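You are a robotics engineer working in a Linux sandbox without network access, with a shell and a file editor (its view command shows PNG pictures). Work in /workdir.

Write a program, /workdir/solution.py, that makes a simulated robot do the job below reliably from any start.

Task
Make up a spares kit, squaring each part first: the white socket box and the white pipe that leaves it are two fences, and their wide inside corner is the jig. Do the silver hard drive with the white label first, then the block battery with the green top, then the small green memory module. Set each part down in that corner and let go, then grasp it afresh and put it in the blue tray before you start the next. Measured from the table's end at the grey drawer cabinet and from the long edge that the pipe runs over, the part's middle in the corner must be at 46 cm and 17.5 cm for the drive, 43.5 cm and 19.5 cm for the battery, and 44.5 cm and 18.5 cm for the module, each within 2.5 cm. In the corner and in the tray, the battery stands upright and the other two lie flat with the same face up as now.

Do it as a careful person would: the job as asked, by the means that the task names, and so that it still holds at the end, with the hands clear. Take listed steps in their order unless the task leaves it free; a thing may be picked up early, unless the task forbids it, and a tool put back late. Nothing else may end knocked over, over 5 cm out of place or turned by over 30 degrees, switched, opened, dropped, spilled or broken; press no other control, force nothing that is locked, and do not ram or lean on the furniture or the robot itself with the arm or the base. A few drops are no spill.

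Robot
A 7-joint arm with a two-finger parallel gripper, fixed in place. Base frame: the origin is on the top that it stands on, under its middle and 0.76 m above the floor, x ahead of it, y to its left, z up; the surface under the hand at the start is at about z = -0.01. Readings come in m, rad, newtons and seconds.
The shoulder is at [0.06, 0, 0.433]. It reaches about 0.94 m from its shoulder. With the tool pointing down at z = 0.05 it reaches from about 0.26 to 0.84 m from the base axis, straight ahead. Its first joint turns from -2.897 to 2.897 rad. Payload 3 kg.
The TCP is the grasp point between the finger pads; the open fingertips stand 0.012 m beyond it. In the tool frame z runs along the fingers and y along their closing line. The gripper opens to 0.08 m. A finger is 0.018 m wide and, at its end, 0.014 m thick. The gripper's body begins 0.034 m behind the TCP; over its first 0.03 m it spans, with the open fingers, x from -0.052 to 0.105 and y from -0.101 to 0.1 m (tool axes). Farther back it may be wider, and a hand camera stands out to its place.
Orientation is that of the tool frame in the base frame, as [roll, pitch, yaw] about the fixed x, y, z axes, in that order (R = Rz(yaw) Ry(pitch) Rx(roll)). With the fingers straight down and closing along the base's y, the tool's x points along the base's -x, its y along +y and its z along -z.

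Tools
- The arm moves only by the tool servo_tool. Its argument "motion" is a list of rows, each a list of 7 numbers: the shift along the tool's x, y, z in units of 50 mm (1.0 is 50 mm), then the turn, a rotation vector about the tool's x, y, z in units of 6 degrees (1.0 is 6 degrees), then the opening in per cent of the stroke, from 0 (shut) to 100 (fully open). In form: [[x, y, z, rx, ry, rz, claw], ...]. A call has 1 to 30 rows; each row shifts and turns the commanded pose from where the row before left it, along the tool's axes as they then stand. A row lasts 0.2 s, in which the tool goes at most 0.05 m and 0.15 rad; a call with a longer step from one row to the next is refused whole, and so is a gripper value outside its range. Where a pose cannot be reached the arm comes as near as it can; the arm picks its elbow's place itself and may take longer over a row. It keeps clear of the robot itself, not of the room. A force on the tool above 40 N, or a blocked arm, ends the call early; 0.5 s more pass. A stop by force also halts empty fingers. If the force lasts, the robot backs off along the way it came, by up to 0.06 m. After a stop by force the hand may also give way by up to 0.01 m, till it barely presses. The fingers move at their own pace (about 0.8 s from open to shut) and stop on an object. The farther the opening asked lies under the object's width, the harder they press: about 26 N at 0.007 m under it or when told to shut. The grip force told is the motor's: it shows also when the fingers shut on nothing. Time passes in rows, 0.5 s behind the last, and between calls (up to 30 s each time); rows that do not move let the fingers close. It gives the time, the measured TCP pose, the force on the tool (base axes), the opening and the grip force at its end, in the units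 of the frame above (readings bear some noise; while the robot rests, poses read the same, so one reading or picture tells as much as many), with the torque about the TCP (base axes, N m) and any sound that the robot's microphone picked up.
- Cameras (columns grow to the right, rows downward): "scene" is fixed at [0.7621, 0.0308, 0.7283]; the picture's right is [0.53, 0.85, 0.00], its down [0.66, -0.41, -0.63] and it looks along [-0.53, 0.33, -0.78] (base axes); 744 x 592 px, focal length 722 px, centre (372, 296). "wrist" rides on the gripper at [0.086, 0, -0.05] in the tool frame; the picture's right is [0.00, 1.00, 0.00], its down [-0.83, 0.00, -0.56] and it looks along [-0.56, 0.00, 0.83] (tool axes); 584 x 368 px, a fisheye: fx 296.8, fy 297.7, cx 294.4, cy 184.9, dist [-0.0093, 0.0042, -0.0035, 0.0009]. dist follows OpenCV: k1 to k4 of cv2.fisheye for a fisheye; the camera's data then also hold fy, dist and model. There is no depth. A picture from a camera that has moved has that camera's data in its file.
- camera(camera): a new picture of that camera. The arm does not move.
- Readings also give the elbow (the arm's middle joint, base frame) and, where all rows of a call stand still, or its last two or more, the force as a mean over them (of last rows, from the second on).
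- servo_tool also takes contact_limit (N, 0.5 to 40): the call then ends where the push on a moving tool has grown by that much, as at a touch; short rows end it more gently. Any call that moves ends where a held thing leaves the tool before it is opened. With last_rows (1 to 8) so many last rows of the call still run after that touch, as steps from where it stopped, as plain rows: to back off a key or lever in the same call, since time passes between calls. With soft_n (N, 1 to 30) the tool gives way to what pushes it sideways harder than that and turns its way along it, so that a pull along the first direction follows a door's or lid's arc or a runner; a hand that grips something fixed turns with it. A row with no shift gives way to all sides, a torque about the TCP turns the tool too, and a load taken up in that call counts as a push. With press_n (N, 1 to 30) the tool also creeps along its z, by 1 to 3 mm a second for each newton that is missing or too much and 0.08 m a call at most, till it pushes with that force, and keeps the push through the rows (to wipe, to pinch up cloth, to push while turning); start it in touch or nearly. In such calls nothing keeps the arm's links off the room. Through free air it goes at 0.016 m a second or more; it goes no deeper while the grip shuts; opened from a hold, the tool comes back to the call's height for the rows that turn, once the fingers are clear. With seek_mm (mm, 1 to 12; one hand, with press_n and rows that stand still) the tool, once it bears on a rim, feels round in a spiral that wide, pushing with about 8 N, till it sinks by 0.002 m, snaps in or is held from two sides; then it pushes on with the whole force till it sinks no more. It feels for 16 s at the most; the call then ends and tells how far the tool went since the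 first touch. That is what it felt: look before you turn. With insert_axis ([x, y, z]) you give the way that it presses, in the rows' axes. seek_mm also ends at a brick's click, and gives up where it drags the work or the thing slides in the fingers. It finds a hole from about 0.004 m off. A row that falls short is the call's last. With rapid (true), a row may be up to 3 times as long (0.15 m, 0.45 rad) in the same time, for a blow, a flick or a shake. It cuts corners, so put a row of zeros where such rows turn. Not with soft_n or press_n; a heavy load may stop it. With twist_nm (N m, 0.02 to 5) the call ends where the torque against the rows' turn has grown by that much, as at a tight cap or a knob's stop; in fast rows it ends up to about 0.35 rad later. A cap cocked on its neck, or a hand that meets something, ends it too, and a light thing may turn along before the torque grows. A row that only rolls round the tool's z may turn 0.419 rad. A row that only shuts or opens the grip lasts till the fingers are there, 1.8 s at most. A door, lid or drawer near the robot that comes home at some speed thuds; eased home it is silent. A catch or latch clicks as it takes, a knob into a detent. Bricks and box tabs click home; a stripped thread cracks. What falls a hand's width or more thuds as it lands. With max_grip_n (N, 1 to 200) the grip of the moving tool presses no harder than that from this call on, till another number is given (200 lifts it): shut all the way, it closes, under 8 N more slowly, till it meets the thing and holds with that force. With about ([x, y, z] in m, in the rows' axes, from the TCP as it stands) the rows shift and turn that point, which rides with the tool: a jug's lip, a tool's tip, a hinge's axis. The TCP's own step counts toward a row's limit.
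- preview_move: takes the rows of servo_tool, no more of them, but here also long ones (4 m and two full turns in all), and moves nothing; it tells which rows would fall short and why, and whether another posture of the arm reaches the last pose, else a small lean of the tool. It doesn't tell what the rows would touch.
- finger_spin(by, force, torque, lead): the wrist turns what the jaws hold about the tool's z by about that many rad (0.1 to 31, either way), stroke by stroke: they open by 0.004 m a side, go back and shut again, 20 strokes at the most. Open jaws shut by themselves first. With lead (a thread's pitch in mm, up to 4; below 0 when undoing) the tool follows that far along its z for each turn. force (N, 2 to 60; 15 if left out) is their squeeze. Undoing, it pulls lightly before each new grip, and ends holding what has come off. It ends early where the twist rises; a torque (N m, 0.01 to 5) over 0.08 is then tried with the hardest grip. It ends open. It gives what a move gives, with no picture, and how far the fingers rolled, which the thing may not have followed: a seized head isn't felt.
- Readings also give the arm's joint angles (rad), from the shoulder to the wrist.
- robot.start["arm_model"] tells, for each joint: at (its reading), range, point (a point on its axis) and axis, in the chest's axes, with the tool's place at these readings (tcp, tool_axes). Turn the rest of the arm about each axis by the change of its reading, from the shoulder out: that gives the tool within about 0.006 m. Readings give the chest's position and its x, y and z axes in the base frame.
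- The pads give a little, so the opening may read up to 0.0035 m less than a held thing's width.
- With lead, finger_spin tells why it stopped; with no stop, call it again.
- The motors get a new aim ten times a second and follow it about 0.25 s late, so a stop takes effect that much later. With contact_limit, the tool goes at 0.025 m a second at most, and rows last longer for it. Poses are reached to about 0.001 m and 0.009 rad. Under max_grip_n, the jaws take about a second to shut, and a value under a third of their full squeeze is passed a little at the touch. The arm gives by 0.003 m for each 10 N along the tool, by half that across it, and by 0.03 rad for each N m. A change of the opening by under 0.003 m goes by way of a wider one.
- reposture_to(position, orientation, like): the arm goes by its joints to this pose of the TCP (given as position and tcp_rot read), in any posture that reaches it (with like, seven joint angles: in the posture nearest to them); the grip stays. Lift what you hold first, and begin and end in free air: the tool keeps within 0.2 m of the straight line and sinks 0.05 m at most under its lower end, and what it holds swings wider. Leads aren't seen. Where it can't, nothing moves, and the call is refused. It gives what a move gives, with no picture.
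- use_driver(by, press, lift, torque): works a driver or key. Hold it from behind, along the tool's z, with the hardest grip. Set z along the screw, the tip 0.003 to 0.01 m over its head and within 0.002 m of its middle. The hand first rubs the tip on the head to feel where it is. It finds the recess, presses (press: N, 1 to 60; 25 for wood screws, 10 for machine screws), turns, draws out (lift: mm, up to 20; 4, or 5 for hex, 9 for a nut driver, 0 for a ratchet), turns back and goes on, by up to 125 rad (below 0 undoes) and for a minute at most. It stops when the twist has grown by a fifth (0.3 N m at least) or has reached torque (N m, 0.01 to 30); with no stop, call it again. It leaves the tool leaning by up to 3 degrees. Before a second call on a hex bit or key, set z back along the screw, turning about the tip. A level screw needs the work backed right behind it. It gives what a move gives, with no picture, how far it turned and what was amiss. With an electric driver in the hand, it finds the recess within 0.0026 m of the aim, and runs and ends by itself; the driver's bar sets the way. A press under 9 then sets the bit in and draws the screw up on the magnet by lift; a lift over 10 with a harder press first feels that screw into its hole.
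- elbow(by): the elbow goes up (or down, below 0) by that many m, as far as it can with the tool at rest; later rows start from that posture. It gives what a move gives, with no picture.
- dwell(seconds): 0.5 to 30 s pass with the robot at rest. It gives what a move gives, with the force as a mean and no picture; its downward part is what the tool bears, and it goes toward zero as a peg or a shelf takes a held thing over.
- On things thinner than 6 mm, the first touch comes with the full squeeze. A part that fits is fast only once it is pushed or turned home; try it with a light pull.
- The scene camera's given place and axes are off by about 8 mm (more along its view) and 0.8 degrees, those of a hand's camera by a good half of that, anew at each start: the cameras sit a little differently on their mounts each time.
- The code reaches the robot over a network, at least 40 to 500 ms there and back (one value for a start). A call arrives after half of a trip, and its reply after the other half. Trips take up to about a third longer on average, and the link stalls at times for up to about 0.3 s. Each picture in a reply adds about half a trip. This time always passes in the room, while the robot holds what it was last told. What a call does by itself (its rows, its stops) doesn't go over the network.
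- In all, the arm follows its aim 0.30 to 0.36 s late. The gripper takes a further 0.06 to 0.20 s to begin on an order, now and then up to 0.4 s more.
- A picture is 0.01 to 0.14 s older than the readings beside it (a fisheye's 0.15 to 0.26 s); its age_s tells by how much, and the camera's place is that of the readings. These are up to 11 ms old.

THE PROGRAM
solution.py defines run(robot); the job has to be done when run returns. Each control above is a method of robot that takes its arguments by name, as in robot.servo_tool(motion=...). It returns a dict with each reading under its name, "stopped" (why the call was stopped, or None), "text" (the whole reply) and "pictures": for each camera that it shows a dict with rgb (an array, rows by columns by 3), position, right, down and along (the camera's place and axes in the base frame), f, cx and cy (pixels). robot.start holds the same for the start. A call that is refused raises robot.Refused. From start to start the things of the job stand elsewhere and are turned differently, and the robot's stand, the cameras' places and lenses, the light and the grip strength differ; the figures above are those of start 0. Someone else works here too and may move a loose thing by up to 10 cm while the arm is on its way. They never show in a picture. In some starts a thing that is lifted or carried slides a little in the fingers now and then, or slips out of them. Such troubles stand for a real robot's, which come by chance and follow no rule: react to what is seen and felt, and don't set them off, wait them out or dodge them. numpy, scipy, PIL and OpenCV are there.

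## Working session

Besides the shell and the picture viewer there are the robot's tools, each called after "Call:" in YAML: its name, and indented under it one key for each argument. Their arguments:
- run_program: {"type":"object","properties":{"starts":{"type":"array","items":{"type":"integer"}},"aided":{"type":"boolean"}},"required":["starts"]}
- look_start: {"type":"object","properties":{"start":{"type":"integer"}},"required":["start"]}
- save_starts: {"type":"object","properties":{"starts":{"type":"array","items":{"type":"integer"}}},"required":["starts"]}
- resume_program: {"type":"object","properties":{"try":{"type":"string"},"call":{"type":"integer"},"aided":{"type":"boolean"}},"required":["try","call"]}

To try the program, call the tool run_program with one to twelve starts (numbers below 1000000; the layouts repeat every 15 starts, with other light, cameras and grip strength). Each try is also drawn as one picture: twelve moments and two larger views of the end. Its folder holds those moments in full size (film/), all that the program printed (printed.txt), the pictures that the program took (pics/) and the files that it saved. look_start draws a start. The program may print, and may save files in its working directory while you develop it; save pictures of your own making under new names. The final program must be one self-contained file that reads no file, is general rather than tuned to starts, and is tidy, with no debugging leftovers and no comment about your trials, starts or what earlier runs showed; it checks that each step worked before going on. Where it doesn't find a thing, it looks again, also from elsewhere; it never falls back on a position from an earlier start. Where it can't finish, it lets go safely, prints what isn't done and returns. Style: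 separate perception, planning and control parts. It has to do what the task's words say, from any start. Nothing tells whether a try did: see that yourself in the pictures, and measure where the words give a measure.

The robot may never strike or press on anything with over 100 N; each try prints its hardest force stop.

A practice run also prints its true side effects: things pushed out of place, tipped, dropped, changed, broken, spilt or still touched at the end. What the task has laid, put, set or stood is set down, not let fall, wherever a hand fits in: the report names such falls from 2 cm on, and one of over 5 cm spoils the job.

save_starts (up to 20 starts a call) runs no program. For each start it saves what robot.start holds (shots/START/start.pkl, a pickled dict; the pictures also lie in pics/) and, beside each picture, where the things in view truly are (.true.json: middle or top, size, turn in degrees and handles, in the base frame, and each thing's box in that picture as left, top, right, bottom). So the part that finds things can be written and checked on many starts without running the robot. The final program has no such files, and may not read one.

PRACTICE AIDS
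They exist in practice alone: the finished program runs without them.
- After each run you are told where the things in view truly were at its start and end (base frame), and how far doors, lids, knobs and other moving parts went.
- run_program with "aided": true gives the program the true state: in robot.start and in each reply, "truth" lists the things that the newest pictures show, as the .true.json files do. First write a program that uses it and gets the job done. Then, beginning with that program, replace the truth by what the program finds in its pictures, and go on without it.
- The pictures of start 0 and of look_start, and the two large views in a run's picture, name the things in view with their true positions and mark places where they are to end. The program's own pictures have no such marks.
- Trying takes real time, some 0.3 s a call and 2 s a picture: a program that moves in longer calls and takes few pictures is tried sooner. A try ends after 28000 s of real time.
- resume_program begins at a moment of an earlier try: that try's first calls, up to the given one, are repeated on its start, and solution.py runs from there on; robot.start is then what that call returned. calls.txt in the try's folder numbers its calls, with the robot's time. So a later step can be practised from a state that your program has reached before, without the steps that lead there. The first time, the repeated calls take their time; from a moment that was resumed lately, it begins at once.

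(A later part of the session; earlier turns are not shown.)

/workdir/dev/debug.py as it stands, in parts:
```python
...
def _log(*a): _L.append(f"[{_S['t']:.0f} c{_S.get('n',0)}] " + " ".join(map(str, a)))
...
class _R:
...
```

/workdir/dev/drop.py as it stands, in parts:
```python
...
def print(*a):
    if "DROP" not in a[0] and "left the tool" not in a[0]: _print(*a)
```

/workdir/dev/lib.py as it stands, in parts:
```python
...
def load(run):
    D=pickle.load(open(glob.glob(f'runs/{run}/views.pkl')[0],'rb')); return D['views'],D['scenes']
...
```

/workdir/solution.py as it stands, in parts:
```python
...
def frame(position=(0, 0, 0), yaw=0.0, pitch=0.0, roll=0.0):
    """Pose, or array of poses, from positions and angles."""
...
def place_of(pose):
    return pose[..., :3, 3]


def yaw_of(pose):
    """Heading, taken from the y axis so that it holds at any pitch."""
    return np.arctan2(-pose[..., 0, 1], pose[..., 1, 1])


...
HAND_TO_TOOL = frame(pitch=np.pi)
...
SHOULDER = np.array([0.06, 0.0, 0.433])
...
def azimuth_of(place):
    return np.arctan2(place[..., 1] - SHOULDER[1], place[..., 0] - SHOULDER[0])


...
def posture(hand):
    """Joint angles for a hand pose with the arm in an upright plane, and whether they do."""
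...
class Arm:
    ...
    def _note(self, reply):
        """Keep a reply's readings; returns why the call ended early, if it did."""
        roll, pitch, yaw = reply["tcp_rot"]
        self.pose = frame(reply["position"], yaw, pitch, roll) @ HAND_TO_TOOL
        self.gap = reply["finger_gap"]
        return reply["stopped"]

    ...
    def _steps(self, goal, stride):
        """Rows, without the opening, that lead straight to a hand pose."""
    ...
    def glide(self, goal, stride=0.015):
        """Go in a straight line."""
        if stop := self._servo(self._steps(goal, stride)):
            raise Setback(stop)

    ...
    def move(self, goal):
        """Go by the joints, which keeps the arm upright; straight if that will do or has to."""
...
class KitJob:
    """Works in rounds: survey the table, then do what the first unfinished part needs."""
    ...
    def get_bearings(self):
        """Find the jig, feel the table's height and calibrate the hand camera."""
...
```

```bash
cd /workdir && cat dev/stuck.py; cat dev/debug.py; cat dev/ed.py
```

```text
def run(robot):
    print({k: robot.start[k] for k in ("position", "tcp_rot", "joint angles", "elbow")})
    class R(_R):
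        def __getattr__(s, n):
            f = _R.__getattr__(s, n)
            def g(**k):
                d = f(**k)
                if n == "servo_tool": _log("TEXT", [l for l in d["text"].split("\n") if l.split(":")[0] not in d])
                return d
            return g
    job = KitJob(R(robot))
    try: job.get_bearings()
    except Setback as e: print(e)
    finally: open("log.txt", "w").write("\n".join(_L) + "\n")


# ---------------- dev logging (not part of the final program) ----------------
import pickle as _pk, traceback as _tb
np.set_printoptions(precision=4, suppress=True, linewidth=200)
_L, _V, _S = [], [], {"t": 0, "truth": []}
_N = {DRIVE: "spare hard drive", MODULE: "spare memory module", OVERTURNED_MODULE: "spare memory module", TRAY: "blue parts tray", BATTERY: "block battery", OTHER_BATTERY: "block battery", LYING_BATTERIES[0]: "block battery", LYING_BATTERIES[1]: "block battery", BOTTLE: "flux cleaner bottle", JIG: "jig"}
def _log(*a): _L.append(f"[{_S['t']:.0f} c{_S.get('n',0)}] " + " ".join(map(str, a)))
def _true(s):
    c = [t for t in _S["truth"] if t["name"] == _N[s.form] and "centre" in t]
    return min(c, key=lambda t: np.linalg.norm(t["centre"][:2] - s.pose[:2, 3]), default=None)
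def _d(s):
    if s is None: return "None"
    t = _true(s); e = ""
    if t: e = f" err {((s.pose[:2,3]-t['centre'][:2])*1000).round(1)} {wrap(yaw_of(s.pose)/DEG-t['yaw']-90*(s.form.size == MODULE.size),180):.0f}d tilt {t['tilt']}"
    return f"{_N[s.form].split()[-1]}{s.form.size[2]*1000:.0f} {place_of(s.pose).round(3)} y{yaw_of(s.pose)/DEG:.0f} t{tilt_of(s.pose)/DEG:.0f} q{s.quality:.2f}{e}"
class _R:
    def __init__(s, r): s.r = r; s.Refused = r.Refused
    def __getattr__(s, n):
        def f(**k):
            _S["n"] = _S.get("n", 0) + 1
            try: d = getattr(s.r, n)(**k)
            except s.Refused as e: _log("REFUSED", n, np.round(k.get("position", 0), 3), np.round(k.get("like", 0), 2), e); raise
            if n == "camera":
                tr = d.get("truth") or []; tr = tr["things"] if isinstance(tr, dict) else tr
                names = {t["name"] for t in tr}; _S["truth"] = tr + [t for t in _S["truth"] if t["name"] not in names or (t["name"] == "block battery" and sum(x["name"] == "block battery" for x in tr) < 2)][:60]
                a = _S["job"].arm; _V.append(dict(cam=k["camera"], pic=d["pictures"][k["camera"]], truth=tr, pose=a.pose, gap=a.gap, mount=a.mount, t=_S["t"]))
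            else:
                _S["t"] = d["time"]
                _log("   .", n, len(k.get("motion", [])), k.get("contact_limit", ""), d["position"], "F", d["wrist_force"], "gap", d["finger_gap"], "q", np.round(d["joint angles"], 2), (d["stopped"] or "")[:60])
                for l in d["text"].split("\n"):
                    if "sound" in l or "heard" in l: _log("SOUND", l)
                if d["stopped"] and "as was asked" not in d["stopped"]: _log("STOP", d["stopped"])
            return d
        return f
def _wrap(owner, name, after):
    g = owner if isinstance(owner, dict) else None; old = g[name] if g else getattr(owner, name)
    def new(*a, **k):
        try: r = old(*a, **k)
        except Setback as e: _log("SETBACK in", name, e); raise
        after(r, *a); return r
    g.__setitem__(name, new) if g else setattr(owner, name, new)
def _scene(r, views, *a):
    _S.setdefault("scenes", []).append(dict(n=len(_V), jig=r.jig.pose, tray=r.tray.pose, clutter=r.clutter.copy(), parts={PARTS.index(p): s.pose for p, s in r.parts.items()}, by={f is BOTTLE: s.pose for f, s in r.bystanders.items()}))
    _log(f"SCENE pic{len(_V)}", *["\n        " + _d(s) + f" m{merit(views, s):.2f}" for s in r.things()])
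def _plan(r, T, seen, *a):
    g, pl = r; _log(f"PLAN w{g.width} b{g.bite:.3f} off{g.held[0,3]*1000:.0f} p{tilt_of(g.hand)/DEG:.0f} c{g.cost:.1f} ->", place_of(pl), f"tilt {tilt_of(pl @ np.linalg.inv(g.held))/DEG:.0f}")
def _fit(r, views, s, *a, **k):
    if len(views) == 1: _log(f"LOOK pic{len(_V)-1}", _d(r), f"m{merit(views, r):.2f} moved {distance(r.pose, s.pose)*1000:.1f}")
def _injig(r, sc, part):
    t = _true(sc.parts[part]); uv = lambda p: (place_of(relative(sc.jig.pose, p))[:2] + JIG_ON_TABLE - part.middle) * 1000
    _log("INJIG", part.name, r, uv(sc.parts[part].pose).round(), t and uv(frame(t["centre"])).round())
_G = globals()
_wrap(_G, "read_scene", _scene); _wrap(_G, "plan_transfer", _plan); _wrap(_G, "fit", _fit); _wrap(Scene, "in_jig", _injig)
_wrap(_G, "agreement", lambda r, *a: _log(f"TRAY pic{len(_V)-1} tray {r:.2f}"))
_wrap(_G, "plan_drag", lambda r, *a: _log("DRAG", place_of(r[0]), r[1]))
_wrap(_G, "plan_route", lambda r, *a: _log("   . route", (r[:, 2, 3] * 1000).round()))
_wrap(_G, "find_astray", lambda r, *a: _log(f"ASTRAY pic{len(_V)}", _d(r), r and f"m{merit(a[0], r):.2f}"))
_wrap(_G, "calibrate", lambda r, *a: _log("CAL", (place_of(r[0]) * 1000).round(1), (Rotation.from_matrix(r[0][:3, :3]).as_rotvec() * 1000).round(1), r[1][0].pose[2, 3].round(4)))
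_wrap(KitJob, "__init__", lambda r, job, *a: _S.__setitem__("job", job)); _wrap(KitJob, "work", lambda *a: None)
_run = run
def run(robot):
    global MOST_ROUNDS, MOST_SETBACKS
    MOST_ROUNDS, MOST_SETBACKS = 30, 4
    try: _run(_R(robot))
    finally:
        open("log.txt", "w").write("\n".join(_L) + "\n"); _pk.dump(dict(views=_V, scenes=_S.get("scenes")), open("views.pkl", "wb"))
def sub(f,a,b):
    import glob; f=glob.glob(f'src/{f}_*.py')[0] if len(f)==1 else f
    s=open(f).read(); assert s.count(a)==1,(f,a,s.count(a)); open(f,'w').write(s.replace(a,b))
```

```bash
cd /workdir && cat src/c_planning.py
```

```text
# ======================================================================================
# Planning
# ======================================================================================

SHOULDER = np.array([0.06, 0.0, 0.433])
UPPER_ARM, FOREARM, ELBOW_OFFSET = 0.316, 0.384, 0.0825
WRIST_OFFSET, HAND_LENGTH = 0.088, 0.207
MID_SPIN = 45 * DEG     # the middle of the last joint's range, as a heading of the hand
STANDOFF = 0.06         # height over a grip at which the hand stops to look
PLAY = 0.01             # how much wider than a part the fingers open
DRAG_OPENING = 0.002

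# Points on the hand (tapering body, camera, flange) and under the wrist, a little too low.
HAND_BODY = np.concatenate(
    [sheet(1.3 * y * y - 0.033, 0.033 - 1.3 * y * y, y, y, 0.0315, 0.012)
     for y in np.linspace(-0.101, 0.101, 21)]
    + [sheet(-0.108, 0.052, -0.023, 0.023, 0.0315, 0.012),
       sheet(-0.05, 0.05, -0.05, 0.05, (0.1, 0.16), 0.025)])
WRIST_BODY = sheet(-0.15, 0.05, -0.06, 0.1, -0.06, 0.025)

# (margin, cost) for anything that stands within that margin.
FINGER_MARGINS = ((0.016, 0.3), (0.01, 0.7), (0.006, 2.0), (0.002, np.inf))
BODY_MARGINS = ((0.046, 0.3), (0.026, 0.7), (0.016, 2.0), (0.006, 8.0), (0.004, np.inf))


def azimuth_of(place):
    return np.arctan2(place[..., 1] - SHOULDER[1], place[..., 0] - SHOULDER[0])


def wrist_of(hand):
    """Level frame at the top of the hand, with x pointing away from the shoulder."""
    top = place_of(hand) + HAND_LENGTH * hand[..., :3, 2]
    return frame(top, azimuth_of(top))


def side_lean(hand):
    """Angle by which the hand leans out of the arm's upright plane."""
    return np.abs(np.arcsin((wrist_of(hand)[..., :3, 1] * hand[..., :3, 2]).sum(-1).clip(-1, 1)))


def posture(hand):
    """Joint angles for a hand pose with the arm in an upright plane, and whether they do."""
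    wrist = wrist_of(hand)
    local, offset = relative(wrist, hand), place_of(wrist) - SHOULDER
    lean = np.arctan2(local[..., 0, 2], local[..., 2, 2])
    spin = MID_SPIN + wrap(yaw_of(frame(pitch=-lean) @ local) - MID_SPIN)
    out = np.hypot(offset[..., 0], offset[..., 1]) - WRIST_OFFSET * np.cos(lean)
    up = offset[..., 2] + WRIST_OFFSET * np.sin(lean)
    span, slope = np.hypot(out, up), np.arctan2(out, up)

    def splay(link, other_link):
        a, b = np.hypot(link, ELBOW_OFFSET), np.hypot(other_link, ELBOW_OFFSET)
        cosine = (a * a + span * span - b * b) / (2 * a * span)
        return np.arccos(np.clip(cosine, -1, 1)) + np.arctan2(ELBOW_OFFSET, link)

    upper, fore = slope - splay(UPPER_ARM, FOREARM), slope + splay(FOREARM, UPPER_ARM)
    bend = np.pi - fore + lean
    joints = np.broadcast_arrays(yaw_of(wrist), upper, 0, fore - upper, 0, bend, -spin)
    feasible = ((side_lean(hand) < 21 * DEG) & (0.217 < span) & (span < 0.705) & (bend > -0.5)
                & (np.abs(joints[0]) < 2.8) & (np.abs(spin - MID_SPIN) < 155 * DEG))
    return np.stack(joints, -1), feasible


def finger_points(gap):
    """Points on the downward faces of the fingers."""
    return np.concatenate([underside(solid, 0.005) for solid in finger_solids(gap)])


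def underside(solid, step):
    low, high = solid.min(0), solid.max(0)
    return sheet(low[0], high[0], low[1], high[1], low[2], step)


def filling(form, step=0.005):
    """Points on the bottom and the top of a form."""
    bottom = underside(form.solids[0], step)
    return np.r_[bottom, bottom + form.size[2] * UP]


def hover(hand):
    return shifted(hand, STANDOFF * UP)


class Terrain:
    """Height map of all in a scene that the hand has to keep clear of, but for one part."""
    CELL = FIELD_CELL / 2

    def __init__(self, scene, without=None):
        self.from_base = np.linalg.inv(scene.jig.pose @ frame(FIELD[0, 0]))
        heights = cv2.resize(scene.clutter, None, fx=2, fy=2, interpolation=cv2.INTER_NEAREST)
        solids = [apply(thing.pose, solid) for thing in scene.things()
                  if thing is not scene.parts.get(without) for solid in thing.form.bulk]
        for solid in [STAND, *solids]:
            local = apply(self.from_base, solid)
            footprint = cv2.convexHull(np.round(local[:, 1::-1] / self.CELL).astype(np.int32))
            stamp = cv2.fillConvexPoly(np.zeros_like(heights), footprint, local[:, 2].max())
            heights = np.maximum(heights, stamp)
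        self.widened = {0: heights}

    def clearances(self, points, margin=0.0):
        """Heights of points over the highest thing within `margin` of each."""
        if margin not in self.widened:
            reach = int(margin / self.CELL + 0.01)
            disc = np.hypot(*np.ogrid[-reach:reach + 1, -reach:reach + 1]) < reach + 0.5
            self.widened[margin] = cv2.dilate(self.widened[0], disc.astype(np.uint8))
        heights, local = self.widened[margin], apply(self.from_base, points)
        cells = np.clip((local[..., :2] / self.CELL + 0.5).astype(int), 0, len(heights) - 1)
        return local[..., 2] - heights[cells[..., 0], cells[..., 1]]

    def lack(self, poses, shape, margin, headroom):
        """For each pose of a shape, how far it has to rise to have that headroom."""
        return np.maximum(headroom - self.clearances(apply(poses, shape), margin).min(-1), 0)

    def crowding(self, poses, shape, margins=FINGER_MARGINS):
        """For each pose of a shape, a cost for how near things stand; infinite at a touch."""
        costs, near = np.zeros(len(poses)), np.arange(len(poses))
        for margin, cost in margins:
            clearances = self.clearances(apply(poses[near], shape), margin)
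            near = near[clearances.min(1) < -0.001]
            costs[near] = cost
        return costs

    def hindrance(self, hands, gap):
        """For each hand pose, a cost for coming down to it; infinite if that cannot be."""
        joints, feasible = posture(hands)
        costs = np.where(feasible & posture(hover(hands))[1],
                         0.04 * (joints[:, 6] + MID_SPIN) ** 2 + 10 * side_lean(hands), np.inf)
        for poses, shape, margins in ((hands, finger_points(gap), FINGER_MARGINS),
                                      (hands, HAND_BODY, BODY_MARGINS),
                                      (wrist_of(hands), WRIST_BODY, BODY_MARGINS)):
            left = np.isfinite(costs)
            costs[left] += self.crowding(poses[left], shape, margins)
        return costs


@dataclass
class Grip:
    hand: np.ndarray    # where the hand takes hold
    held: np.ndarray    # the part's pose in the hand's frame, once the pads have squared it
    width: float
    opening: float
    bite: float         # how far the fingertips reach down the part's sides
    cost: float


def grips_on(seen):
    """Ways to take a part by two opposite sides, with the closing line level."""
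    length, width, height = seen.form.size
    bites = np.unique(np.clip(np.r_[height + 0.008, height * np.array([1, 0.75, 0.55, 0.4])],
                              0.002, 0.033))
    for quarter, offset, pitch, bite in itertools.product(
            range(4), (0, 0.12, -0.12, 0.24, -0.24, 0.34, -0.34),
            np.array([0, -8, 8, -20, 20]) * DEG, bites):
        along, across = (width, length) if quarter % 2 else (length, width)
        if across + PLAY > STROKE + 0.001:
            continue
        seat = frame(yaw=quarter * np.pi / 2) @ frame((offset * along, 0, height))
        pose = seen.pose @ seat
        heading, slope = np.arctan2(pose[1, 0], pose[0, 0]), -np.arcsin(pose[2, 0])
        tip = FINGERTIP * np.cos(pitch) + 0.009 * abs(np.sin(pitch))
        sag = abs(pose[2, 1]) * across / 2
        hand = frame(place_of(pose) + (tip - bite - sag) * UP, heading, pitch)
        held = relative(hand, frame(place_of(pose), heading, slope) @ np.linalg.inv(seat))
        cost = (6 * abs(offset) + 10 * offset ** 2 + abs(pitch) * (10 + 0.03 / bite)
                + 60 * (across - width) + (bite < bites[-1])
                + 10 * max(0, 1 - bite / min(height, bites[-1])))
        yield Grip(hand, held, across, across + PLAY, bite, cost)


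def rated_grips(terrain, seen):
    """The grips on a part, the best first, with what stands round it counted in."""
    grips = list(grips_on(seen))
    for opening in {grip.opening for grip in grips}:
        alike = [grip for grip in grips if grip.opening == opening]
        costs = terrain.hindrance(np.array([grip.hand for grip in alike]), opening)
        for grip, cost in zip(alike, costs):
            grip.cost += cost
    return sorted(grips, key=lambda grip: grip.cost)


def plan_transfer(terrain, seen, places, costs):
    """The best grip on a part together with the best of the places for it."""
    costs = costs + terrain.crowding(places, filling(seen.form))
    places, costs = places[np.isfinite(costs)], costs[np.isfinite(costs)]
    best, least = None, np.inf
    for grip in rated_grips(terrain, seen):
        hopeful = np.flatnonzero(grip.cost + costs < least)
        if not len(hopeful):
            break
        hands = places[hopeful] @ np.linalg.inv(grip.held)
        totals = grip.cost + costs[hopeful] + terrain.hindrance(hands, grip.opening)
        if totals.min() < least:
            best, least = (grip, places[hopeful[totals.argmin()]]), totals.min()
    if best is None:
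        raise Cramped("there is no room for the hand at the part or at its place")
    return best


def arrangements(spots, yaws):
    """Poses at every spot with every heading."""
    return frame(spots[:, None], yaws).reshape(-1, 4, 4)


def departure(form, poses, slots):
    """A cost for how far poses of a form are from their slots, in place and in heading."""
    turn = np.abs(np.sin(yaw_of(poses) - yaw_of(slots)))
    return 120 * (distance(poses, slots) + (form.size[0] - form.size[1]) * turn)


def jig_places(scene, part):
    """Poses square to the fences and close to the part's given middle, with their costs."""
    middle = np.r_[part.middle - JIG_ON_TABLE, 0]
    local = arrangements(middle + sheet(-0.018, 0.018, -0.018, 0.018, 0, 0.002),
                         np.arange(4) * np.pi / 2)
    local = local[distance(local, frame(middle)) < 0.7 * MIDDLE_TOLERANCE]
    along_pipe = frame(place_of(local), np.pi / 2)      # then both long sides can be gripped
    return scene.jig.pose @ local, (6 * (distance(local, frame(middle)) / MIDDLE_TOLERANCE) ** 2
                                    + 2 * departure(part.form, local, along_pipe))


def tray_slots(scene, part):
    """Each part in its slot, by the packing that best suits the hand and what is in the tray."""
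    mirrored = np.concatenate([PACKINGS * (x, y, 1) for x in (1, -1) for y in (1, -1)])
    slots = scene.tray.pose @ frame(mirrored * (1, 1, 0) + TRAY_FLOOR * UP, mirrored[..., 2])
    terrain, costs = Terrain(scene, part), np.zeros(len(slots))
    for other, own in zip(PARTS, slots.swapaxes(0, 1)):
        if scene.in_tray(other):
            costs += 10 * departure(other.form, scene.parts[other].pose, own)
        else:
            costs += [min(rated_grips(terrain, Sighting(other.form, slot))[0].cost, 30)
                      for slot in own]
    return {other: Sighting(other.form, slot) for other, slot in zip(PARTS, slots[costs.argmin()])}


def tray_places(scene, part):
    """Poses on the tray's floor; those near the part's slot and off the other slots cost least."""
    local = arrangements(sheet(-0.08, 0.08, -0.052, 0.052, TRAY_FLOOR, 0.004),
                         np.arange(4) * np.pi / 2)
    extent = np.abs(apply(local, part.form.solids[0])[..., :2]).max(1)
    places = scene.tray.pose @ local[(extent < TRAY_ROOM).all(1)]
    slots = tray_slots(scene, part)
    intrusion = Terrain(replace(scene, parts=slots), part).crowding(places, filling(part.form))
    return places, departure(part.form, places, slots[part].pose) + np.minimum(intrusion, 5)


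def spare_places(scene, part):
    """Poses on the free table at which a leaning, fallen or overturned part rests as it should.

    At a higher cost, a fallen one may also lie there, turned so that it is easy to stand up.
    """
    seen, spots, terrain = scene.parts[part], FIELD[::8, ::8], Terrain(scene, part)
    length, _, height = seen.form.size
    spots = apply(scene.jig.pose, spots[on_table(spots, 0.08)])
    spots = spots[terrain.clearances(spots, 0.03 + length / 2) > -0.001]
    places = arrangements(spots, np.arange(24) * 15 * DEG)
    costs = 10 * distance(places, seen.pose)
    if seen.form is part.form:
        return places, costs
    # It is put on its end. The battery is let go a little short of upright, which keeps the
    # hand's back off the table; the module a little past it, so that it lies down turned over.
    lean = -10 * DEG if seen.form is OVERTURNED_MODULE else 8 * DEG
    upright = (places @ frame(0.001 * UP, pitch=lean)
               @ frame((height / 2, 0, length / 2), pitch=-np.pi / 2))
    slanted_hands = places @ frame((length / 4, 0, 0.016), np.pi, -20 * DEG)
    return (np.r_[upright, places],
            np.r_[costs, costs + 25 + terrain.hindrance(slanted_hands, STROKE / 2)])


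def plan_drag(scene, part):
    """Where to press on a hemmed-in part, and the shift that brings it into the open."""
    terrain, seen = Terrain(scene, part), scene.parts[part]
    length, width, height = seen.form.size
    shifts = sheet(-0.08, 0.08, -0.08, 0.08, 0, 0.008)
    shifts = shifts[np.linalg.norm(shifts, axis=1) > 0.015]
    core = filling(seen.form) * (1 - 0.008 / length, 1 - 0.008 / width, 1)
    swept = shifted(seen.pose, np.linspace(0, shifts, 9)[1:])
    ends = shifted(bedded(seen, scene.tray).pose, shifts)
    grasps = [terrain.hindrance(ends @ frame(FINGERTIP * UP, yaw), width + PLAY)
              for yaw in (0, np.pi)]
    costs = (20 * np.linalg.norm(shifts, axis=1) + np.minimum(np.min(grasps, axis=0), 20)
             + 3000 * terrain.lack(swept, core, 0, 0).max(0))
    spots = apply(seen.pose, sheet(-length / 4, length / 4, 0, 0, height, length / 8))
    presses = arrangements(spots + FINGERTIP * UP, np.arange(24) * 15 * DEG)
    press_costs = terrain.hindrance(presses, DRAG_OPENING) + 200 * distance(presses, seen.pose)
    for shift in shifts[costs.argsort()[:20]]:
        totals = press_costs + terrain.hindrance(shifted(presses, shift), DRAG_OPENING)
        if np.isfinite(totals.min()):
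            return presses[totals.argmin()], shift
    raise Setback(f"there is no way to get at the {part.name}")


def touch_pose(scene):
    """A hand pose on a free piece of the table in the jig's corner."""
    hands = scene.jig.pose @ frame(sheet(0.08, 0.18, -0.09, -0.17, FINGERTIP, 0.02), np.pi / 2)
    return hands[Terrain(scene).hindrance(hands, STROKE).argmin()]


def lookouts(centre, height, turn=0.0):
    """Hand poses from which the camera sees a place on the table from all sides."""
    yaws = azimuth_of(centre) + turn + np.array([-80, -15, 50, 115, 180]) * DEG
    hands = frame(centre + height * UP, yaws) @ frame((0.085 - 0.5 * height, 0, 0))
    for hand in hands:
        outward = wrist_of(hand)[:3, 0]
        options = shifted(hand, np.outer(sorted(np.arange(-0.7, 0.3, 0.02), key=abs), outward))
        yield from options[posture(options)[1]][:1]


def coordinates(hand):
    """x, y, z, heading and pitch; the heading is wound as the last joint can follow it."""
    middle = yaw_of(wrist_of(hand)) + MID_SPIN
    return np.r_[place_of(hand), middle + wrap(yaw_of(hand) - middle), -np.arcsin(hand[2, 0])]


def hand_at(where):
    return frame(where[..., :3], where[..., 3], where[..., 4])


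def effort(a, b):
    """Length of the move between two sets of coordinates, its turns included."""
    return np.linalg.norm((b - a) * (1, 1, 0.6, 0.05, 0.3), axis=-1)


def plan_route(terrain, start, goal, load, headroom, margin=0.006, hop=0.08):
    """Waypoints from over `start` to over `goal`, low and round tall things where that pays.

    `load` holds points on the fingers and on what they carry, in the hand's frame. Waypoints
    are at most `hop` apart, so that a move by the joints stays close to the line.
    """
    a, b = coordinates(start), coordinates(goal)
    vias = np.array([a + (b - a) * (0.5, 0.5, rise, turn, rise) + (dx, dy, 0, 0, 0)
                     for dx, dy, _ in sheet(-0.16, 0.16, -0.16, 0.16, 0, 0.04)
                     for rise in (0, 0.5, 1) for turn in (0, 0.5, 1)])
    lengths = effort(a, vias) + effort(vias, b)
    best, least = None, np.inf
    for rank, index in enumerate(lengths.argsort()):
        if lengths[index] >= least:
            break
        corners = [a, vias[index], b] if rank else [a, b]
        knots = np.concatenate([[a]] + [np.linspace(p, q, int(effort(p, q) / hop) + 2)[1:]
                                        for p, q in zip(corners, corners[1:])])
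        hands = hand_at(np.linspace(knots[:-1], knots[1:], 7, axis=1))
        wrists = wrist_of(hands)
        needed = np.max([terrain.lack(hands, load, margin, headroom),
                         terrain.lack(hands, HAND_BODY, margin, 0.01),
                         terrain.lack(wrists, WRIST_BODY, margin, 0.01)], axis=(0, 2))
        wanted = np.sum([terrain.lack(hands, load.mean(0)[None], 0.026, headroom) * 4,
                         terrain.lack(hands, load, 0.016, headroom),
                         terrain.lack(hands, HAND_BODY, 0.016, 0),
                         terrain.lack(hands, HAND_BODY, 0.046, 0),
                         terrain.lack(wrists, WRIST_BODY, 0.026, 0)], axis=0).mean(1)
        lift = np.maximum(np.r_[needed, 0], np.r_[0, needed])
        cost = effort(knots[:-1], knots[1:]) @ (1 + 20 * (needed + wanted)) + 10 * lift.max()
        knots[:, 2] += lift
        if cost < least and posture(hand_at(knots[1:]))[1].all():
            best, least = hand_at(knots), cost
    if best is None:
        raise Setback("the arm finds no way there")
    return best
```

```bash
cd /workdir && ls runs | tail -8; d=$(ls -d runs/*start212 | tail -1); echo $d; cut -c1-330 $d/log.txt | head -50; cat $d/printed.txt
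```

```text
029_start211
030_start200
030_start210
031_start210
032_start212
032_start213
032_start214
033_start212
runs/033_start212
[1 c1]    . dwell 0  [-0.0776, 0.327, 0.2825] F [0.5, 0.7, 0.1] gap 0.0799 q [ 0.8  -0.88  1.3   2.76  1.05  1.03  1.23] 
[3 c2]    . servo_tool 4  [-0.0766, 0.3263, 0.3396] F [-0.4, 0.2, 0.6] gap 0.0799 q [ 0.86 -1.    1.12  2.72  0.94  1.21  1.26] 
[3 c2] TEXT []
[3 c4] REFUSED reposture_to [0.137 0.375 0.31 ] [ 1.37 -0.3   0.    2.75  0.    0.69  1.58] it found no way there; nothing moved
[9 c5]    . servo_tool 15  [-0.0267, 0.3373, 0.3328] F [0.0, -0.2, -0.2] gap 0.0799 q [ 0.53 -1.4   1.22  2.71  1.19  1.56  0.98] 
[9 c5] TEXT []
[10 c6]    . dwell 0  [-0.0268, 0.3373, 0.3328] F [0.4, 0.9, -1.1] gap 0.0799 q [ 0.53 -1.4   1.22  2.71  1.19  1.56  0.99] 
[10 c8] REFUSED reposture_to [0.163 0.305 0.31 ] [ 1.25 -0.51  0.    2.93  0.    0.73  0.32] it found no way there; nothing moved
[12 c9]    . servo_tool 13  [-0.0268, 0.3373, 0.3328] F [-1.2, 0.3, 0.2] gap 0.0799 q [ 0.53 -1.4   1.22  2.71  1.19  1.56  0.99] 
[12 c9] TEXT []
[14 c10]    . dwell 0  [-0.0268, 0.3373, 0.3328] F [1.1, 0.1, 1.0] gap 0.0799 q [ 0.53 -1.4   1.22  2.71  1.19  1.56  0.99] 
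[14 c12] REFUSED reposture_to [0.238 0.299 0.31 ] [ 1.03 -0.42  0.    2.85  0.    0.71 -1.03] it found no way there; nothing moved
[16 c13]    . servo_tool 22  [-0.0268, 0.3373, 0.3328] F [0.2, 0.2, 0.2] gap 0.0799 q [ 0.53 -1.4   1.22  2.71  1.19  1.56  0.99] 
[16 c13] TEXT []
[17 c14]    . dwell 0  [-0.0268, 0.3373, 0.3328] F [0.1, 0.6, 0.2] gap 0.0799 q [ 0.53 -1.4   1.22  2.71  1.19  1.56  0.99] 
[17 c16] REFUSED reposture_to [0.275 0.365 0.31 ] [ 1.04 -0.18  0.    2.62  0.    0.7  -2.16] it found no way there; nothing moved
[19 c17]    . servo_tool 30  [-0.0268, 0.3373, 0.3328] F [0.1, 0.5, 0.5] gap 0.0799 q [ 0.53 -1.4   1.22  2.71  1.19  1.56  0.99] 
[19 c17] TEXT []
[20 c18]    . servo_tool 1  [-0.0363, 0.3392, 0.332] F [-0.3, 1.0, -0.3] gap 0.0799 q [ 0.54 -1.43  1.23  2.7   1.21  1.58  1.1 ] 
[20 c18] TEXT []
[22 c19]    . dwell 0  [-0.0367, 0.3392, 0.3322] F [-0.6, -0.1, -0.9] gap 0.0799 q [ 0.54 -1.43  1.23  2.7   1.21  1.58  1.1 ] 
[22 c21] REFUSED reposture_to [0.231 0.426 0.31 ] [ 1.19 -0.08  0.    2.51  0.    0.71 -3.14] it found no way there; nothing moved
[23 c22]    . servo_tool 19  [-0.0278, 0.3418, 0.3322] F [0.3, 0.8, -0.9] gap 0.0799 q [ 0.51 -1.42  1.23  2.7   1.21  1.58  1.14] 
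[23 c22] TEXT []
[25 c23]    . dwell 0  [-0.0278, 0.3418, 0.3322] F [-0.3, 0.1, 0.0] gap 0.0799 q [ 0.51 -1.42  1.23  2.7   1.21  1.58  1.13] 
[25 c24] CAL [ 12.6 -14.1   2.1] [-20.6 -14.2  -8.8] 0.0
[25 c24] SCENE pic6 
        jig40 [0.145 0.524 0.   ] y-180 t0 q0.00 m0.00 
        tray18 [0.268 0.195 0.   ] y3 t0 q0.75 m0.44 
        drive7 [0.273 0.382 0.   ] y8 t0 q1.00 err [-5.1  4.9] -0d tilt 0 m0.97 
        bottle230 [0.172 0.586 0.   ] y62 t0 q0.27 m0.00
[25 c25] REFUSED reposture_to [-0.035  0.614  0.312] [ 1.72  0.35  0.    1.92  0.    0.88 -2.99] it found no way there; nothing moved
[32 c26]    . servo_tool 19  [-0.0278, 0.3418, 0.3322] F [0.2, 0.0, -0.4] gap 0.0799 q [ 0.51 -1.42  1.23  2.7   1.21  1.58  1.13] 
[32 c26] TEXT []
[34 c27]    . dwell 0  [-0.0278, 0.3418, 0.3322] F [-0.2, 0.2, 0.2] gap 0.0799 q [ 0.51 -1.42  1.23  2.7   1.21  1.58  1.13] 
[34 c29] REFUSED reposture_to [-0.035  0.614  0.192] [ 1.72  0.56  0.    1.94  0.    0.64 -2.99] it found no way there; nothing moved
[36 c30]    . servo_tool 21  [-0.0278, 0.3418, 0.3322] F [-0.6, 0.3, 0.3] gap 0.0799 q [ 0.51 -1.42  1.23  2.7   1.21  1.58  1.13] 
[36 c30] TEXT []
[37 c31]    . dwell 0  [-0.0278, 0.3418, 0.3322] F [-0.2, -0.3, 0.4] gap 0.0799 q [ 0.51 -1.42  1.23  2.7   1.21  1.58  1.13] 
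[37 c33] REFUSED reposture_to [-0.035  0.614  0.112] [ 1.72  0.73  0.    1.89  0.    0.51 -2.99] it found no way there; nothing moved
[39 c34]    . servo_tool 24  [-0.0278, 0.3418, 0.3322] F [0.1, -0.5, 0.4] gap 0.0799 q [ 0.51 -1.42  1.23  2.7   1.21  1.58  1.13] 
[39 c34] TEXT []
[41 c35]    . dwell 0  [-0.0278, 0.3418, 0.3322] F [-0.1, 0.0, -0.1] gap 0.0799 q [ 0.51 -1.42  1.23  2.7   1.21  1.58  1.13] 
[43 c37]    . servo_tool 30 3 [-0.0279, 0.3475, 0.3254] F [-0.2, 0.8, 0.8] gap 0.0799 q [ 0.47 -1.49  1.26  2.68  1.26  1.63  1.14] 
[43 c37] TEXT []
[45 c38]    . servo_tool 30 3 [-0.0337, 0.3589, 0.3112] F [-0.4, 0.0, -0.2] gap 0.0799 q [ 0.44 -1.52  1.32  2.65  1.32  1.65  1.21] 
[45 c38] TEXT []
[52 c39]    . servo_tool 30 3 [-0.0885, 0.4186, 0.224] F [0.1, 0.2, 0.1] gap 0.0799 q [ 0.33 -1.42  1.6   2.46  1.49  1.43  1.74] 
[52 c39] TEXT []
[55 c40]    . servo_tool 10 3 [-0.1073, 0.439, 0.1952] F [-0.1, 0.4, 0.4] gap 0.0799 q [ 0.28 -1.44  1.68  2.37  1.56  1.4   1.9 ] 
{'position': [-0.0776, 0.3269, 0.2824], 'tcp_rot': [-3.142, 0.0, -3.141], 'joint angles': [0.805, -0.883, 1.295, 2.765, 1.047, 1.033, 1.23], 'elbow': [-0.1587, -0.1109, 0.651]}
```

```bash
cd /workdir && cat > dev/stuck2.py <<'EOF'
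def run(robot):
    r = _R(robot)
    job = KitJob(r); arm = job.arm
    def show(tag, d): _log(tag, d["position"], d["joint angles"], d["elbow"], d["stopped"], [l for l in d["text"].split("\n") if l.split(":")[0] not in d])
    try:
        _log("like", posture(arm.pose))
        for by in (0.05, 0.05, 0.2):
            try: show("elbow", r.elbow(by=by))
            except robot.Refused as e: _log("ref", e)
        goal = frame((0.137, 0.375, 0.31), yaw_of(arm.pose))
        rows = np.c_[arm._steps(goal, 0.03), np.full(len(arm._steps(goal, 0.03)), 100)].tolist()
        d = robot.preview_move(motion=rows); _log("PREVIEW", {k: v for k, v in d.items() if k not in ("truth", "pictures")})
        arm.move(goal)
    finally: open("log.txt", "w").write("\n".join(_L) + "\n")
EOF
cat src/*.py dev/debug.py dev/stuck2.py > solution.py; python3 - <<'EOF'
import pickle,glob,numpy as np
np.set_printoptions(precision=2,suppress=True,linewidth=200)
R=[]
for f in glob.glob('shots/*/start.pkl'):
    d=pickle.load(open(f,'rb')); R.append((int(f.split('/')[1]),d['position'],d['joint angles'],d['elbow']))
R.sort(key=lambda r:np.hypot(r[1][0]-.06,r[1][1]))
for r in R[:8]+R[-3:]: print(r[0],r[0]%15,np.hypot(r[1][0]-.06,r[1][1]).round(3),np.array(r[1]),np.array(r[2]),np.array(r[3]))
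R.sort(key=lambda r:-abs(r[2][2]))
print()
for r in R[:6]: print(r[0],r[0]%15,np.hypot(r[1][0]-.06,r[1][1]).round(3),np.array(r[1]),np.array(r[2]),np.array(r[3]))
print()
for r in R:
    if r[0]%15==2: print(r[0],r[0]%15,np.hypot(r[1][0]-.06,r[1][1]).round(3),np.array(r[1]),np.array(r[2]),np.array(r[3]))
EOF
```

```text
111 6 0.38 [0.32 0.28 0.3 ] [ 0.78 -0.27  0.05  2.77  0.02  0.65  0.81] [0.05 0.   0.76]
128 8 0.38 [ 0.34 -0.26  0.28] [-0.73 -0.22 -0.01  2.77 -0.    0.59 -0.73] [ 0.07 -0.    0.76]
124 4 0.385 [0.36 0.25 0.24] [ 0.65 -0.1   0.04  2.77  0.01  0.47  0.69] [0.1  0.03 0.76]
142 7 0.385 [0.33 0.28 0.3 ] [ 0.78 -0.27  0.03  2.74  0.01  0.67  0.79] [ 0.06 -0.    0.76]
150 0 0.387 [0.32 0.29 0.23] [ 0.83 -0.05  0.02  2.77  0.    0.42  0.85] [0.1  0.05 0.75]
12 12 0.387 [0.35 0.26 0.28] [ 0.69 -0.21  0.06  2.76  0.02  0.6   0.72] [0.07 0.01 0.76]
120 0 0.39 [0.3  0.31 0.31] [ 0.87 -0.27  0.04  2.73  0.02  0.68  0.9 ] [ 0.06 -0.    0.76]
152 2 0.396 [0.06 0.4  0.32] [ 1.31 -0.29  0.27  2.7   0.11  0.72  1.48] [ 0.04 -0.01  0.76]
5 5 0.539 [0.03 0.54 0.31] [ 1.83  0.14 -0.2   2.24  0.04  0.77  1.6 ] [0.04 0.12 0.73]
32 2 0.554 [-0.11  0.53  0.31] [ 2.24  0.18 -0.36  2.18  0.09  0.8   1.81] [0.   0.12 0.73]
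26 11 0.555 [-0.05  0.54  0.29] [ 2.19  0.23 -0.42  2.19  0.13  0.75  1.68] [0.   0.14 0.72]

18 3 0.45 [0.02 0.45 0.32] [ 0.88 -0.18  0.79  2.52  0.18  0.76  1.52] [0.01 0.04 0.75]
107 2 0.415 [-0.02  0.41  0.26] [ 1.13 -0.08  0.64  2.68  0.09  0.53  1.69] [0.03 0.06 0.76]
125 5 0.405 [0.04 0.4  0.31] [ 1.1  -0.26  0.55  2.68  0.21  0.7   1.47] [0.01 0.01 0.75]
26 11 0.555 [-0.05  0.54  0.29] [ 2.19  0.23 -0.42  2.19  0.13  0.75  1.68] [0.   0.14 0.72]
32 2 0.554 [-0.11  0.53  0.31] [ 2.24  0.18 -0.36  2.18  0.09  0.8   1.81] [0.   0.12 0.73]
146 11 0.501 [-0.1   0.47  0.26] [ 2.25  0.16 -0.35  2.39  0.1   0.6   1.83] [0.   0.11 0.73]

107 2 0.415 [-0.02  0.41  0.26] [ 1.13 -0.08  0.64  2.68  0.09  0.53  1.69] [0.03 0.06 0.76]
32 2 0.554 [-0.11  0.53  0.31] [ 2.24  0.18 -0.36  2.18  0.09  0.8   1.81] [0.   0.12 0.73]
152 2 0.396 [0.06 0.4  0.32] [ 1.31 -0.29  0.27  2.7   0.11  0.72  1.48] [ 0.04 -0.01  0.76]
17 2 0.434 [0.14 0.43 0.32] [ 1.33 -0.16  0.05  2.58  0.01  0.72  1.37] [0.06 0.03 0.76]
122 2 0.51 [0.47 0.3  0.29] [ 0.6   0.1   0.02  2.35 -0.    0.69  0.63] [0.15 0.07 0.74]
2 2 0.506 [0.51 0.23 0.26] [ 0.47  0.16  0.01  2.38 -0.    0.61  0.48] [0.17 0.06 0.73]
137 2 0.458 [0.4  0.31 0.25] [0.74 0.06 0.   2.54 0.   0.54 0.74] [0.14 0.07 0.74]
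```

Call:
run_program:
  starts: [212]
  aided: true

```text
start 212: the program ran to its end; ended at 9 s after 7 calls; force stops 0; side effects: none; picture: runs/034_start212/film.png
truly, at the start (base frame, m): spare hard drive middle [0.278, 0.377, 0.004], turned 8.0 degrees; blue parts tray top [0.27, 0.189, 0.003], turned 3.0 degrees; block battery middle [0.37, 0.496, 0.024], turned 0.0 degrees; spare memory module middle [0.495, 0.402, 0.002], turned -12.0 degrees; hair dryer plug middle [-0.065, 0.475, 0.049], turned 0.0 degrees; hair dryer cord middle [-0.108, 0.226, 0.006]; slim disc drive middle [-0.294, 0.38, 0.027], turned -4.0 degrees; socket box switch middle [0.145, 0.476, 0.045], turned to 12.0 degrees (shut -12.0, open 12.0); network plug middle [-0.163, 0.573, 0.005], turned -17.0 degrees; network plug middle [-0.134, 0.586, 0.005], turned -47.0 degrees; usb plug middle [-0.273, 0.541, 0.004], turned 178.0 degrees; silver laptop lid middle [-0.401, 0.376, 0.017], turned to -0.0 degrees (shut 0.0, open 130.0); silver laptop middle [-0.401, 0.378, 0.006], turned 0.0 degrees; phone charger usb plug middle [-0.308, 0.575, 0.012], turned -179.0 degrees; three-pin plug middle [-0.265, 0.621, 0.02], turned 25.0 degrees; phone charger middle [-0.341, 0.574, 0.012], turned -179.0 degrees
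truly, at the end (base frame, m): spare hard drive middle [0.278, 0.377, 0.004], turned 8.0 degrees; blue parts tray top [0.27, 0.189, 0.003], turned 3.0 degrees; block battery middle [0.37, 0.496, 0.024], turned 0.0 degrees; spare memory module middle [0.495, 0.402, 0.002], turned -12.0 degrees; hair dryer plug middle [-0.065, 0.475, 0.049], turned 0.0 degrees; hair dryer cord middle [-0.108, 0.226, 0.006]; socket box switch middle [0.145, 0.476, 0.045], turned to 12.0 degrees (shut -12.0, open 12.0); slim disc drive middle [-0.294, 0.38, 0.027], turned -4.0 degrees; network plug middle [-0.134, 0.586, 0.005], turned -47.0 degrees; network plug middle [-0.163, 0.573, 0.005], turned -17.0 degrees; usb plug middle [-0.273, 0.541, 0.004], turned 178.0 degrees; blue parts tray middle [0.27, 0.189, 0.009], turned 3.0 degrees
truly, parts that move: socket box switch turns from -12 (shut) to 12 (open) degrees: 12 at the start, 12 to 12 on the way, 12 at the end; silver laptop lid turns from 0 (shut) to 130 (open) degrees: -0 at the start, -0 to -0 on the way, -0 at the end
```

```bash
cd /workdir && cut -c1-700 runs/034_start212/log.txt
```

```text
[1 c1]    . dwell 0  [-0.0776, 0.327, 0.2825] F [0.5, 0.7, 0.1] gap 0.0799 q [ 0.8  -0.88  1.3   2.76  1.05  1.03  1.23] 
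[1 c1] like (array([ 1.9692, -0.3134,  0.    ,  2.8523,  0.    ,  0.6023,  1.9686]), np.False_)
[2 c2]    . elbow 0  [-0.0776, 0.3269, 0.2825] F [0.2, 0.5, 0.5] gap 0.0799 q [ 0.8  -0.88  1.3   2.76  1.05  1.03  1.23] 
[2 c2] elbow [-0.0776, 0.3269, 0.2825] [0.805, -0.883, 1.295, 2.765, 1.047, 1.033, 1.23] [-0.1587, -0.1109, 0.651] None []
[4 c3]    . elbow 0  [-0.0776, 0.3269, 0.2825] F [0.3, 0.3, -0.2] gap 0.0799 q [ 0.8  -0.88  1.3   2.76  1.05  1.03  1.23] 
[4 c3] elbow [-0.0776, 0.3269, 0.2825] [0.805, -0.883, 1.295, 2.765, 1.047, 1.033, 1.23] [-0.1587, -0.1109, 0.651] None []
[5 c4]    . elbow 0  [-0.0776, 0.3269, 0.2825] F [-0.1, -0.8, 0.2] gap 0.0799 q [ 0.8  -0.88  1.3   2.76  1.05  1.03  1.23] 
[5 c4] elbow [-0.0776, 0.3269, 0.2825] [0.805, -0.883, 1.295, 2.765, 1.047, 1.033, 1.23] [-0.1587, -0.1109, 0.651] None []
[5 c4] PREVIEW {'stopped': None, 'text': "would fall short: row 3, 4, 5, 6, 7, 8 (row 3: the arm would meet the robot's body; short by 0.029 m and 0.0 rad; another posture of the arm reaches the last pose)", 'would fall short': "row 3, 4, 5, 6, 7, 8 (row 3: the arm would meet the robot's body; short by 0.029 m and 0.0 rad; another posture of the arm reaches the last pose)"}
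[5 c5] REFUSED reposture_to [0.137 0.375 0.31 ] [ 1.37 -0.3   0.    2.75  0.    0.69  1.37] it found no way there; nothing moved
[8 c6]    . servo_tool 15  [-0.0269, 0.3377, 0.2881] F [-0.4, 0.1, -0.4] gap 0.0799 q [ 0.54 -1.4   1.36  2.74  1.31  1.49  0.93] 
```

View /workdir/runs/034_start212/film.png

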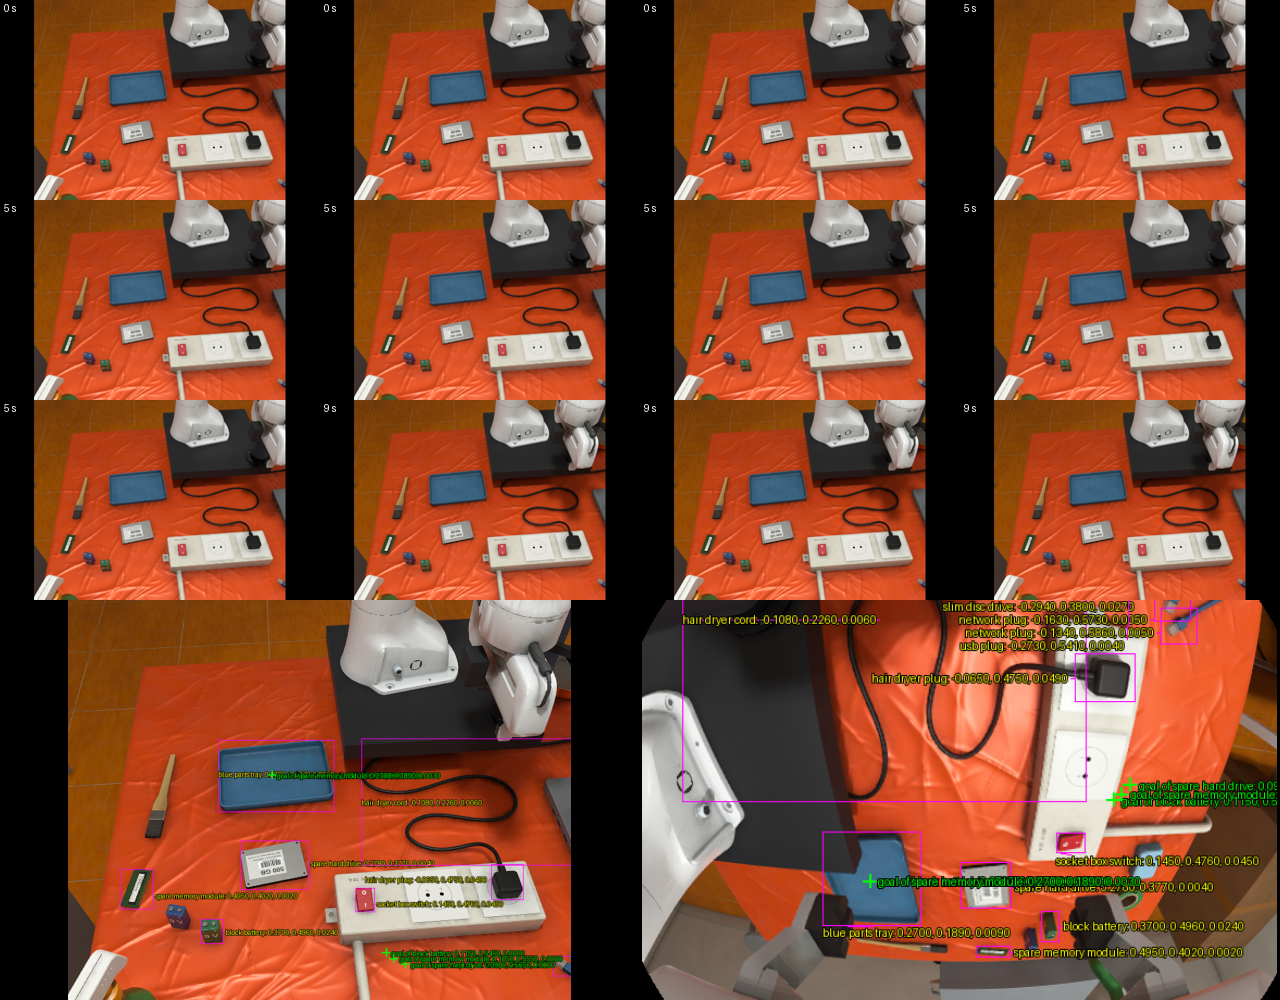

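```bash
cd /workdir && cat > dev/stuck2.py <<'EOF'
def run(robot):
    r = _R(robot)
    job = KitJob(r); arm = job.arm
    try:
        az = azimuth_of(place_of(arm.pose))
        for rad in (0.40, 0.44, 0.48, 0.52, 0.56):
            p = place_of(frame(SHOULDER, az) @ frame((rad, 0, 0)))
            goal = frame((p[0], p[1], 0.34), yaw_of(arm.pose))
            arm.glide(goal)
            angles = Rotation.from_matrix((goal @ HAND_TO_TOOL)[:3, :3]).as_euler("xyz")
            try:
                arm._note(r.reposture_to(position=place_of(goal).tolist(), orientation=angles.tolist(), like=posture(goal)[0].tolist()))
                break
            except robot.Refused as e: pass
        job.get_bearings()
    finally: open("log.txt", "w").write("\n".join(_L) + "\n")
EOF
cat src/*.py dev/debug.py dev/stuck2.py > solution.py
```

```text
(no output)
```

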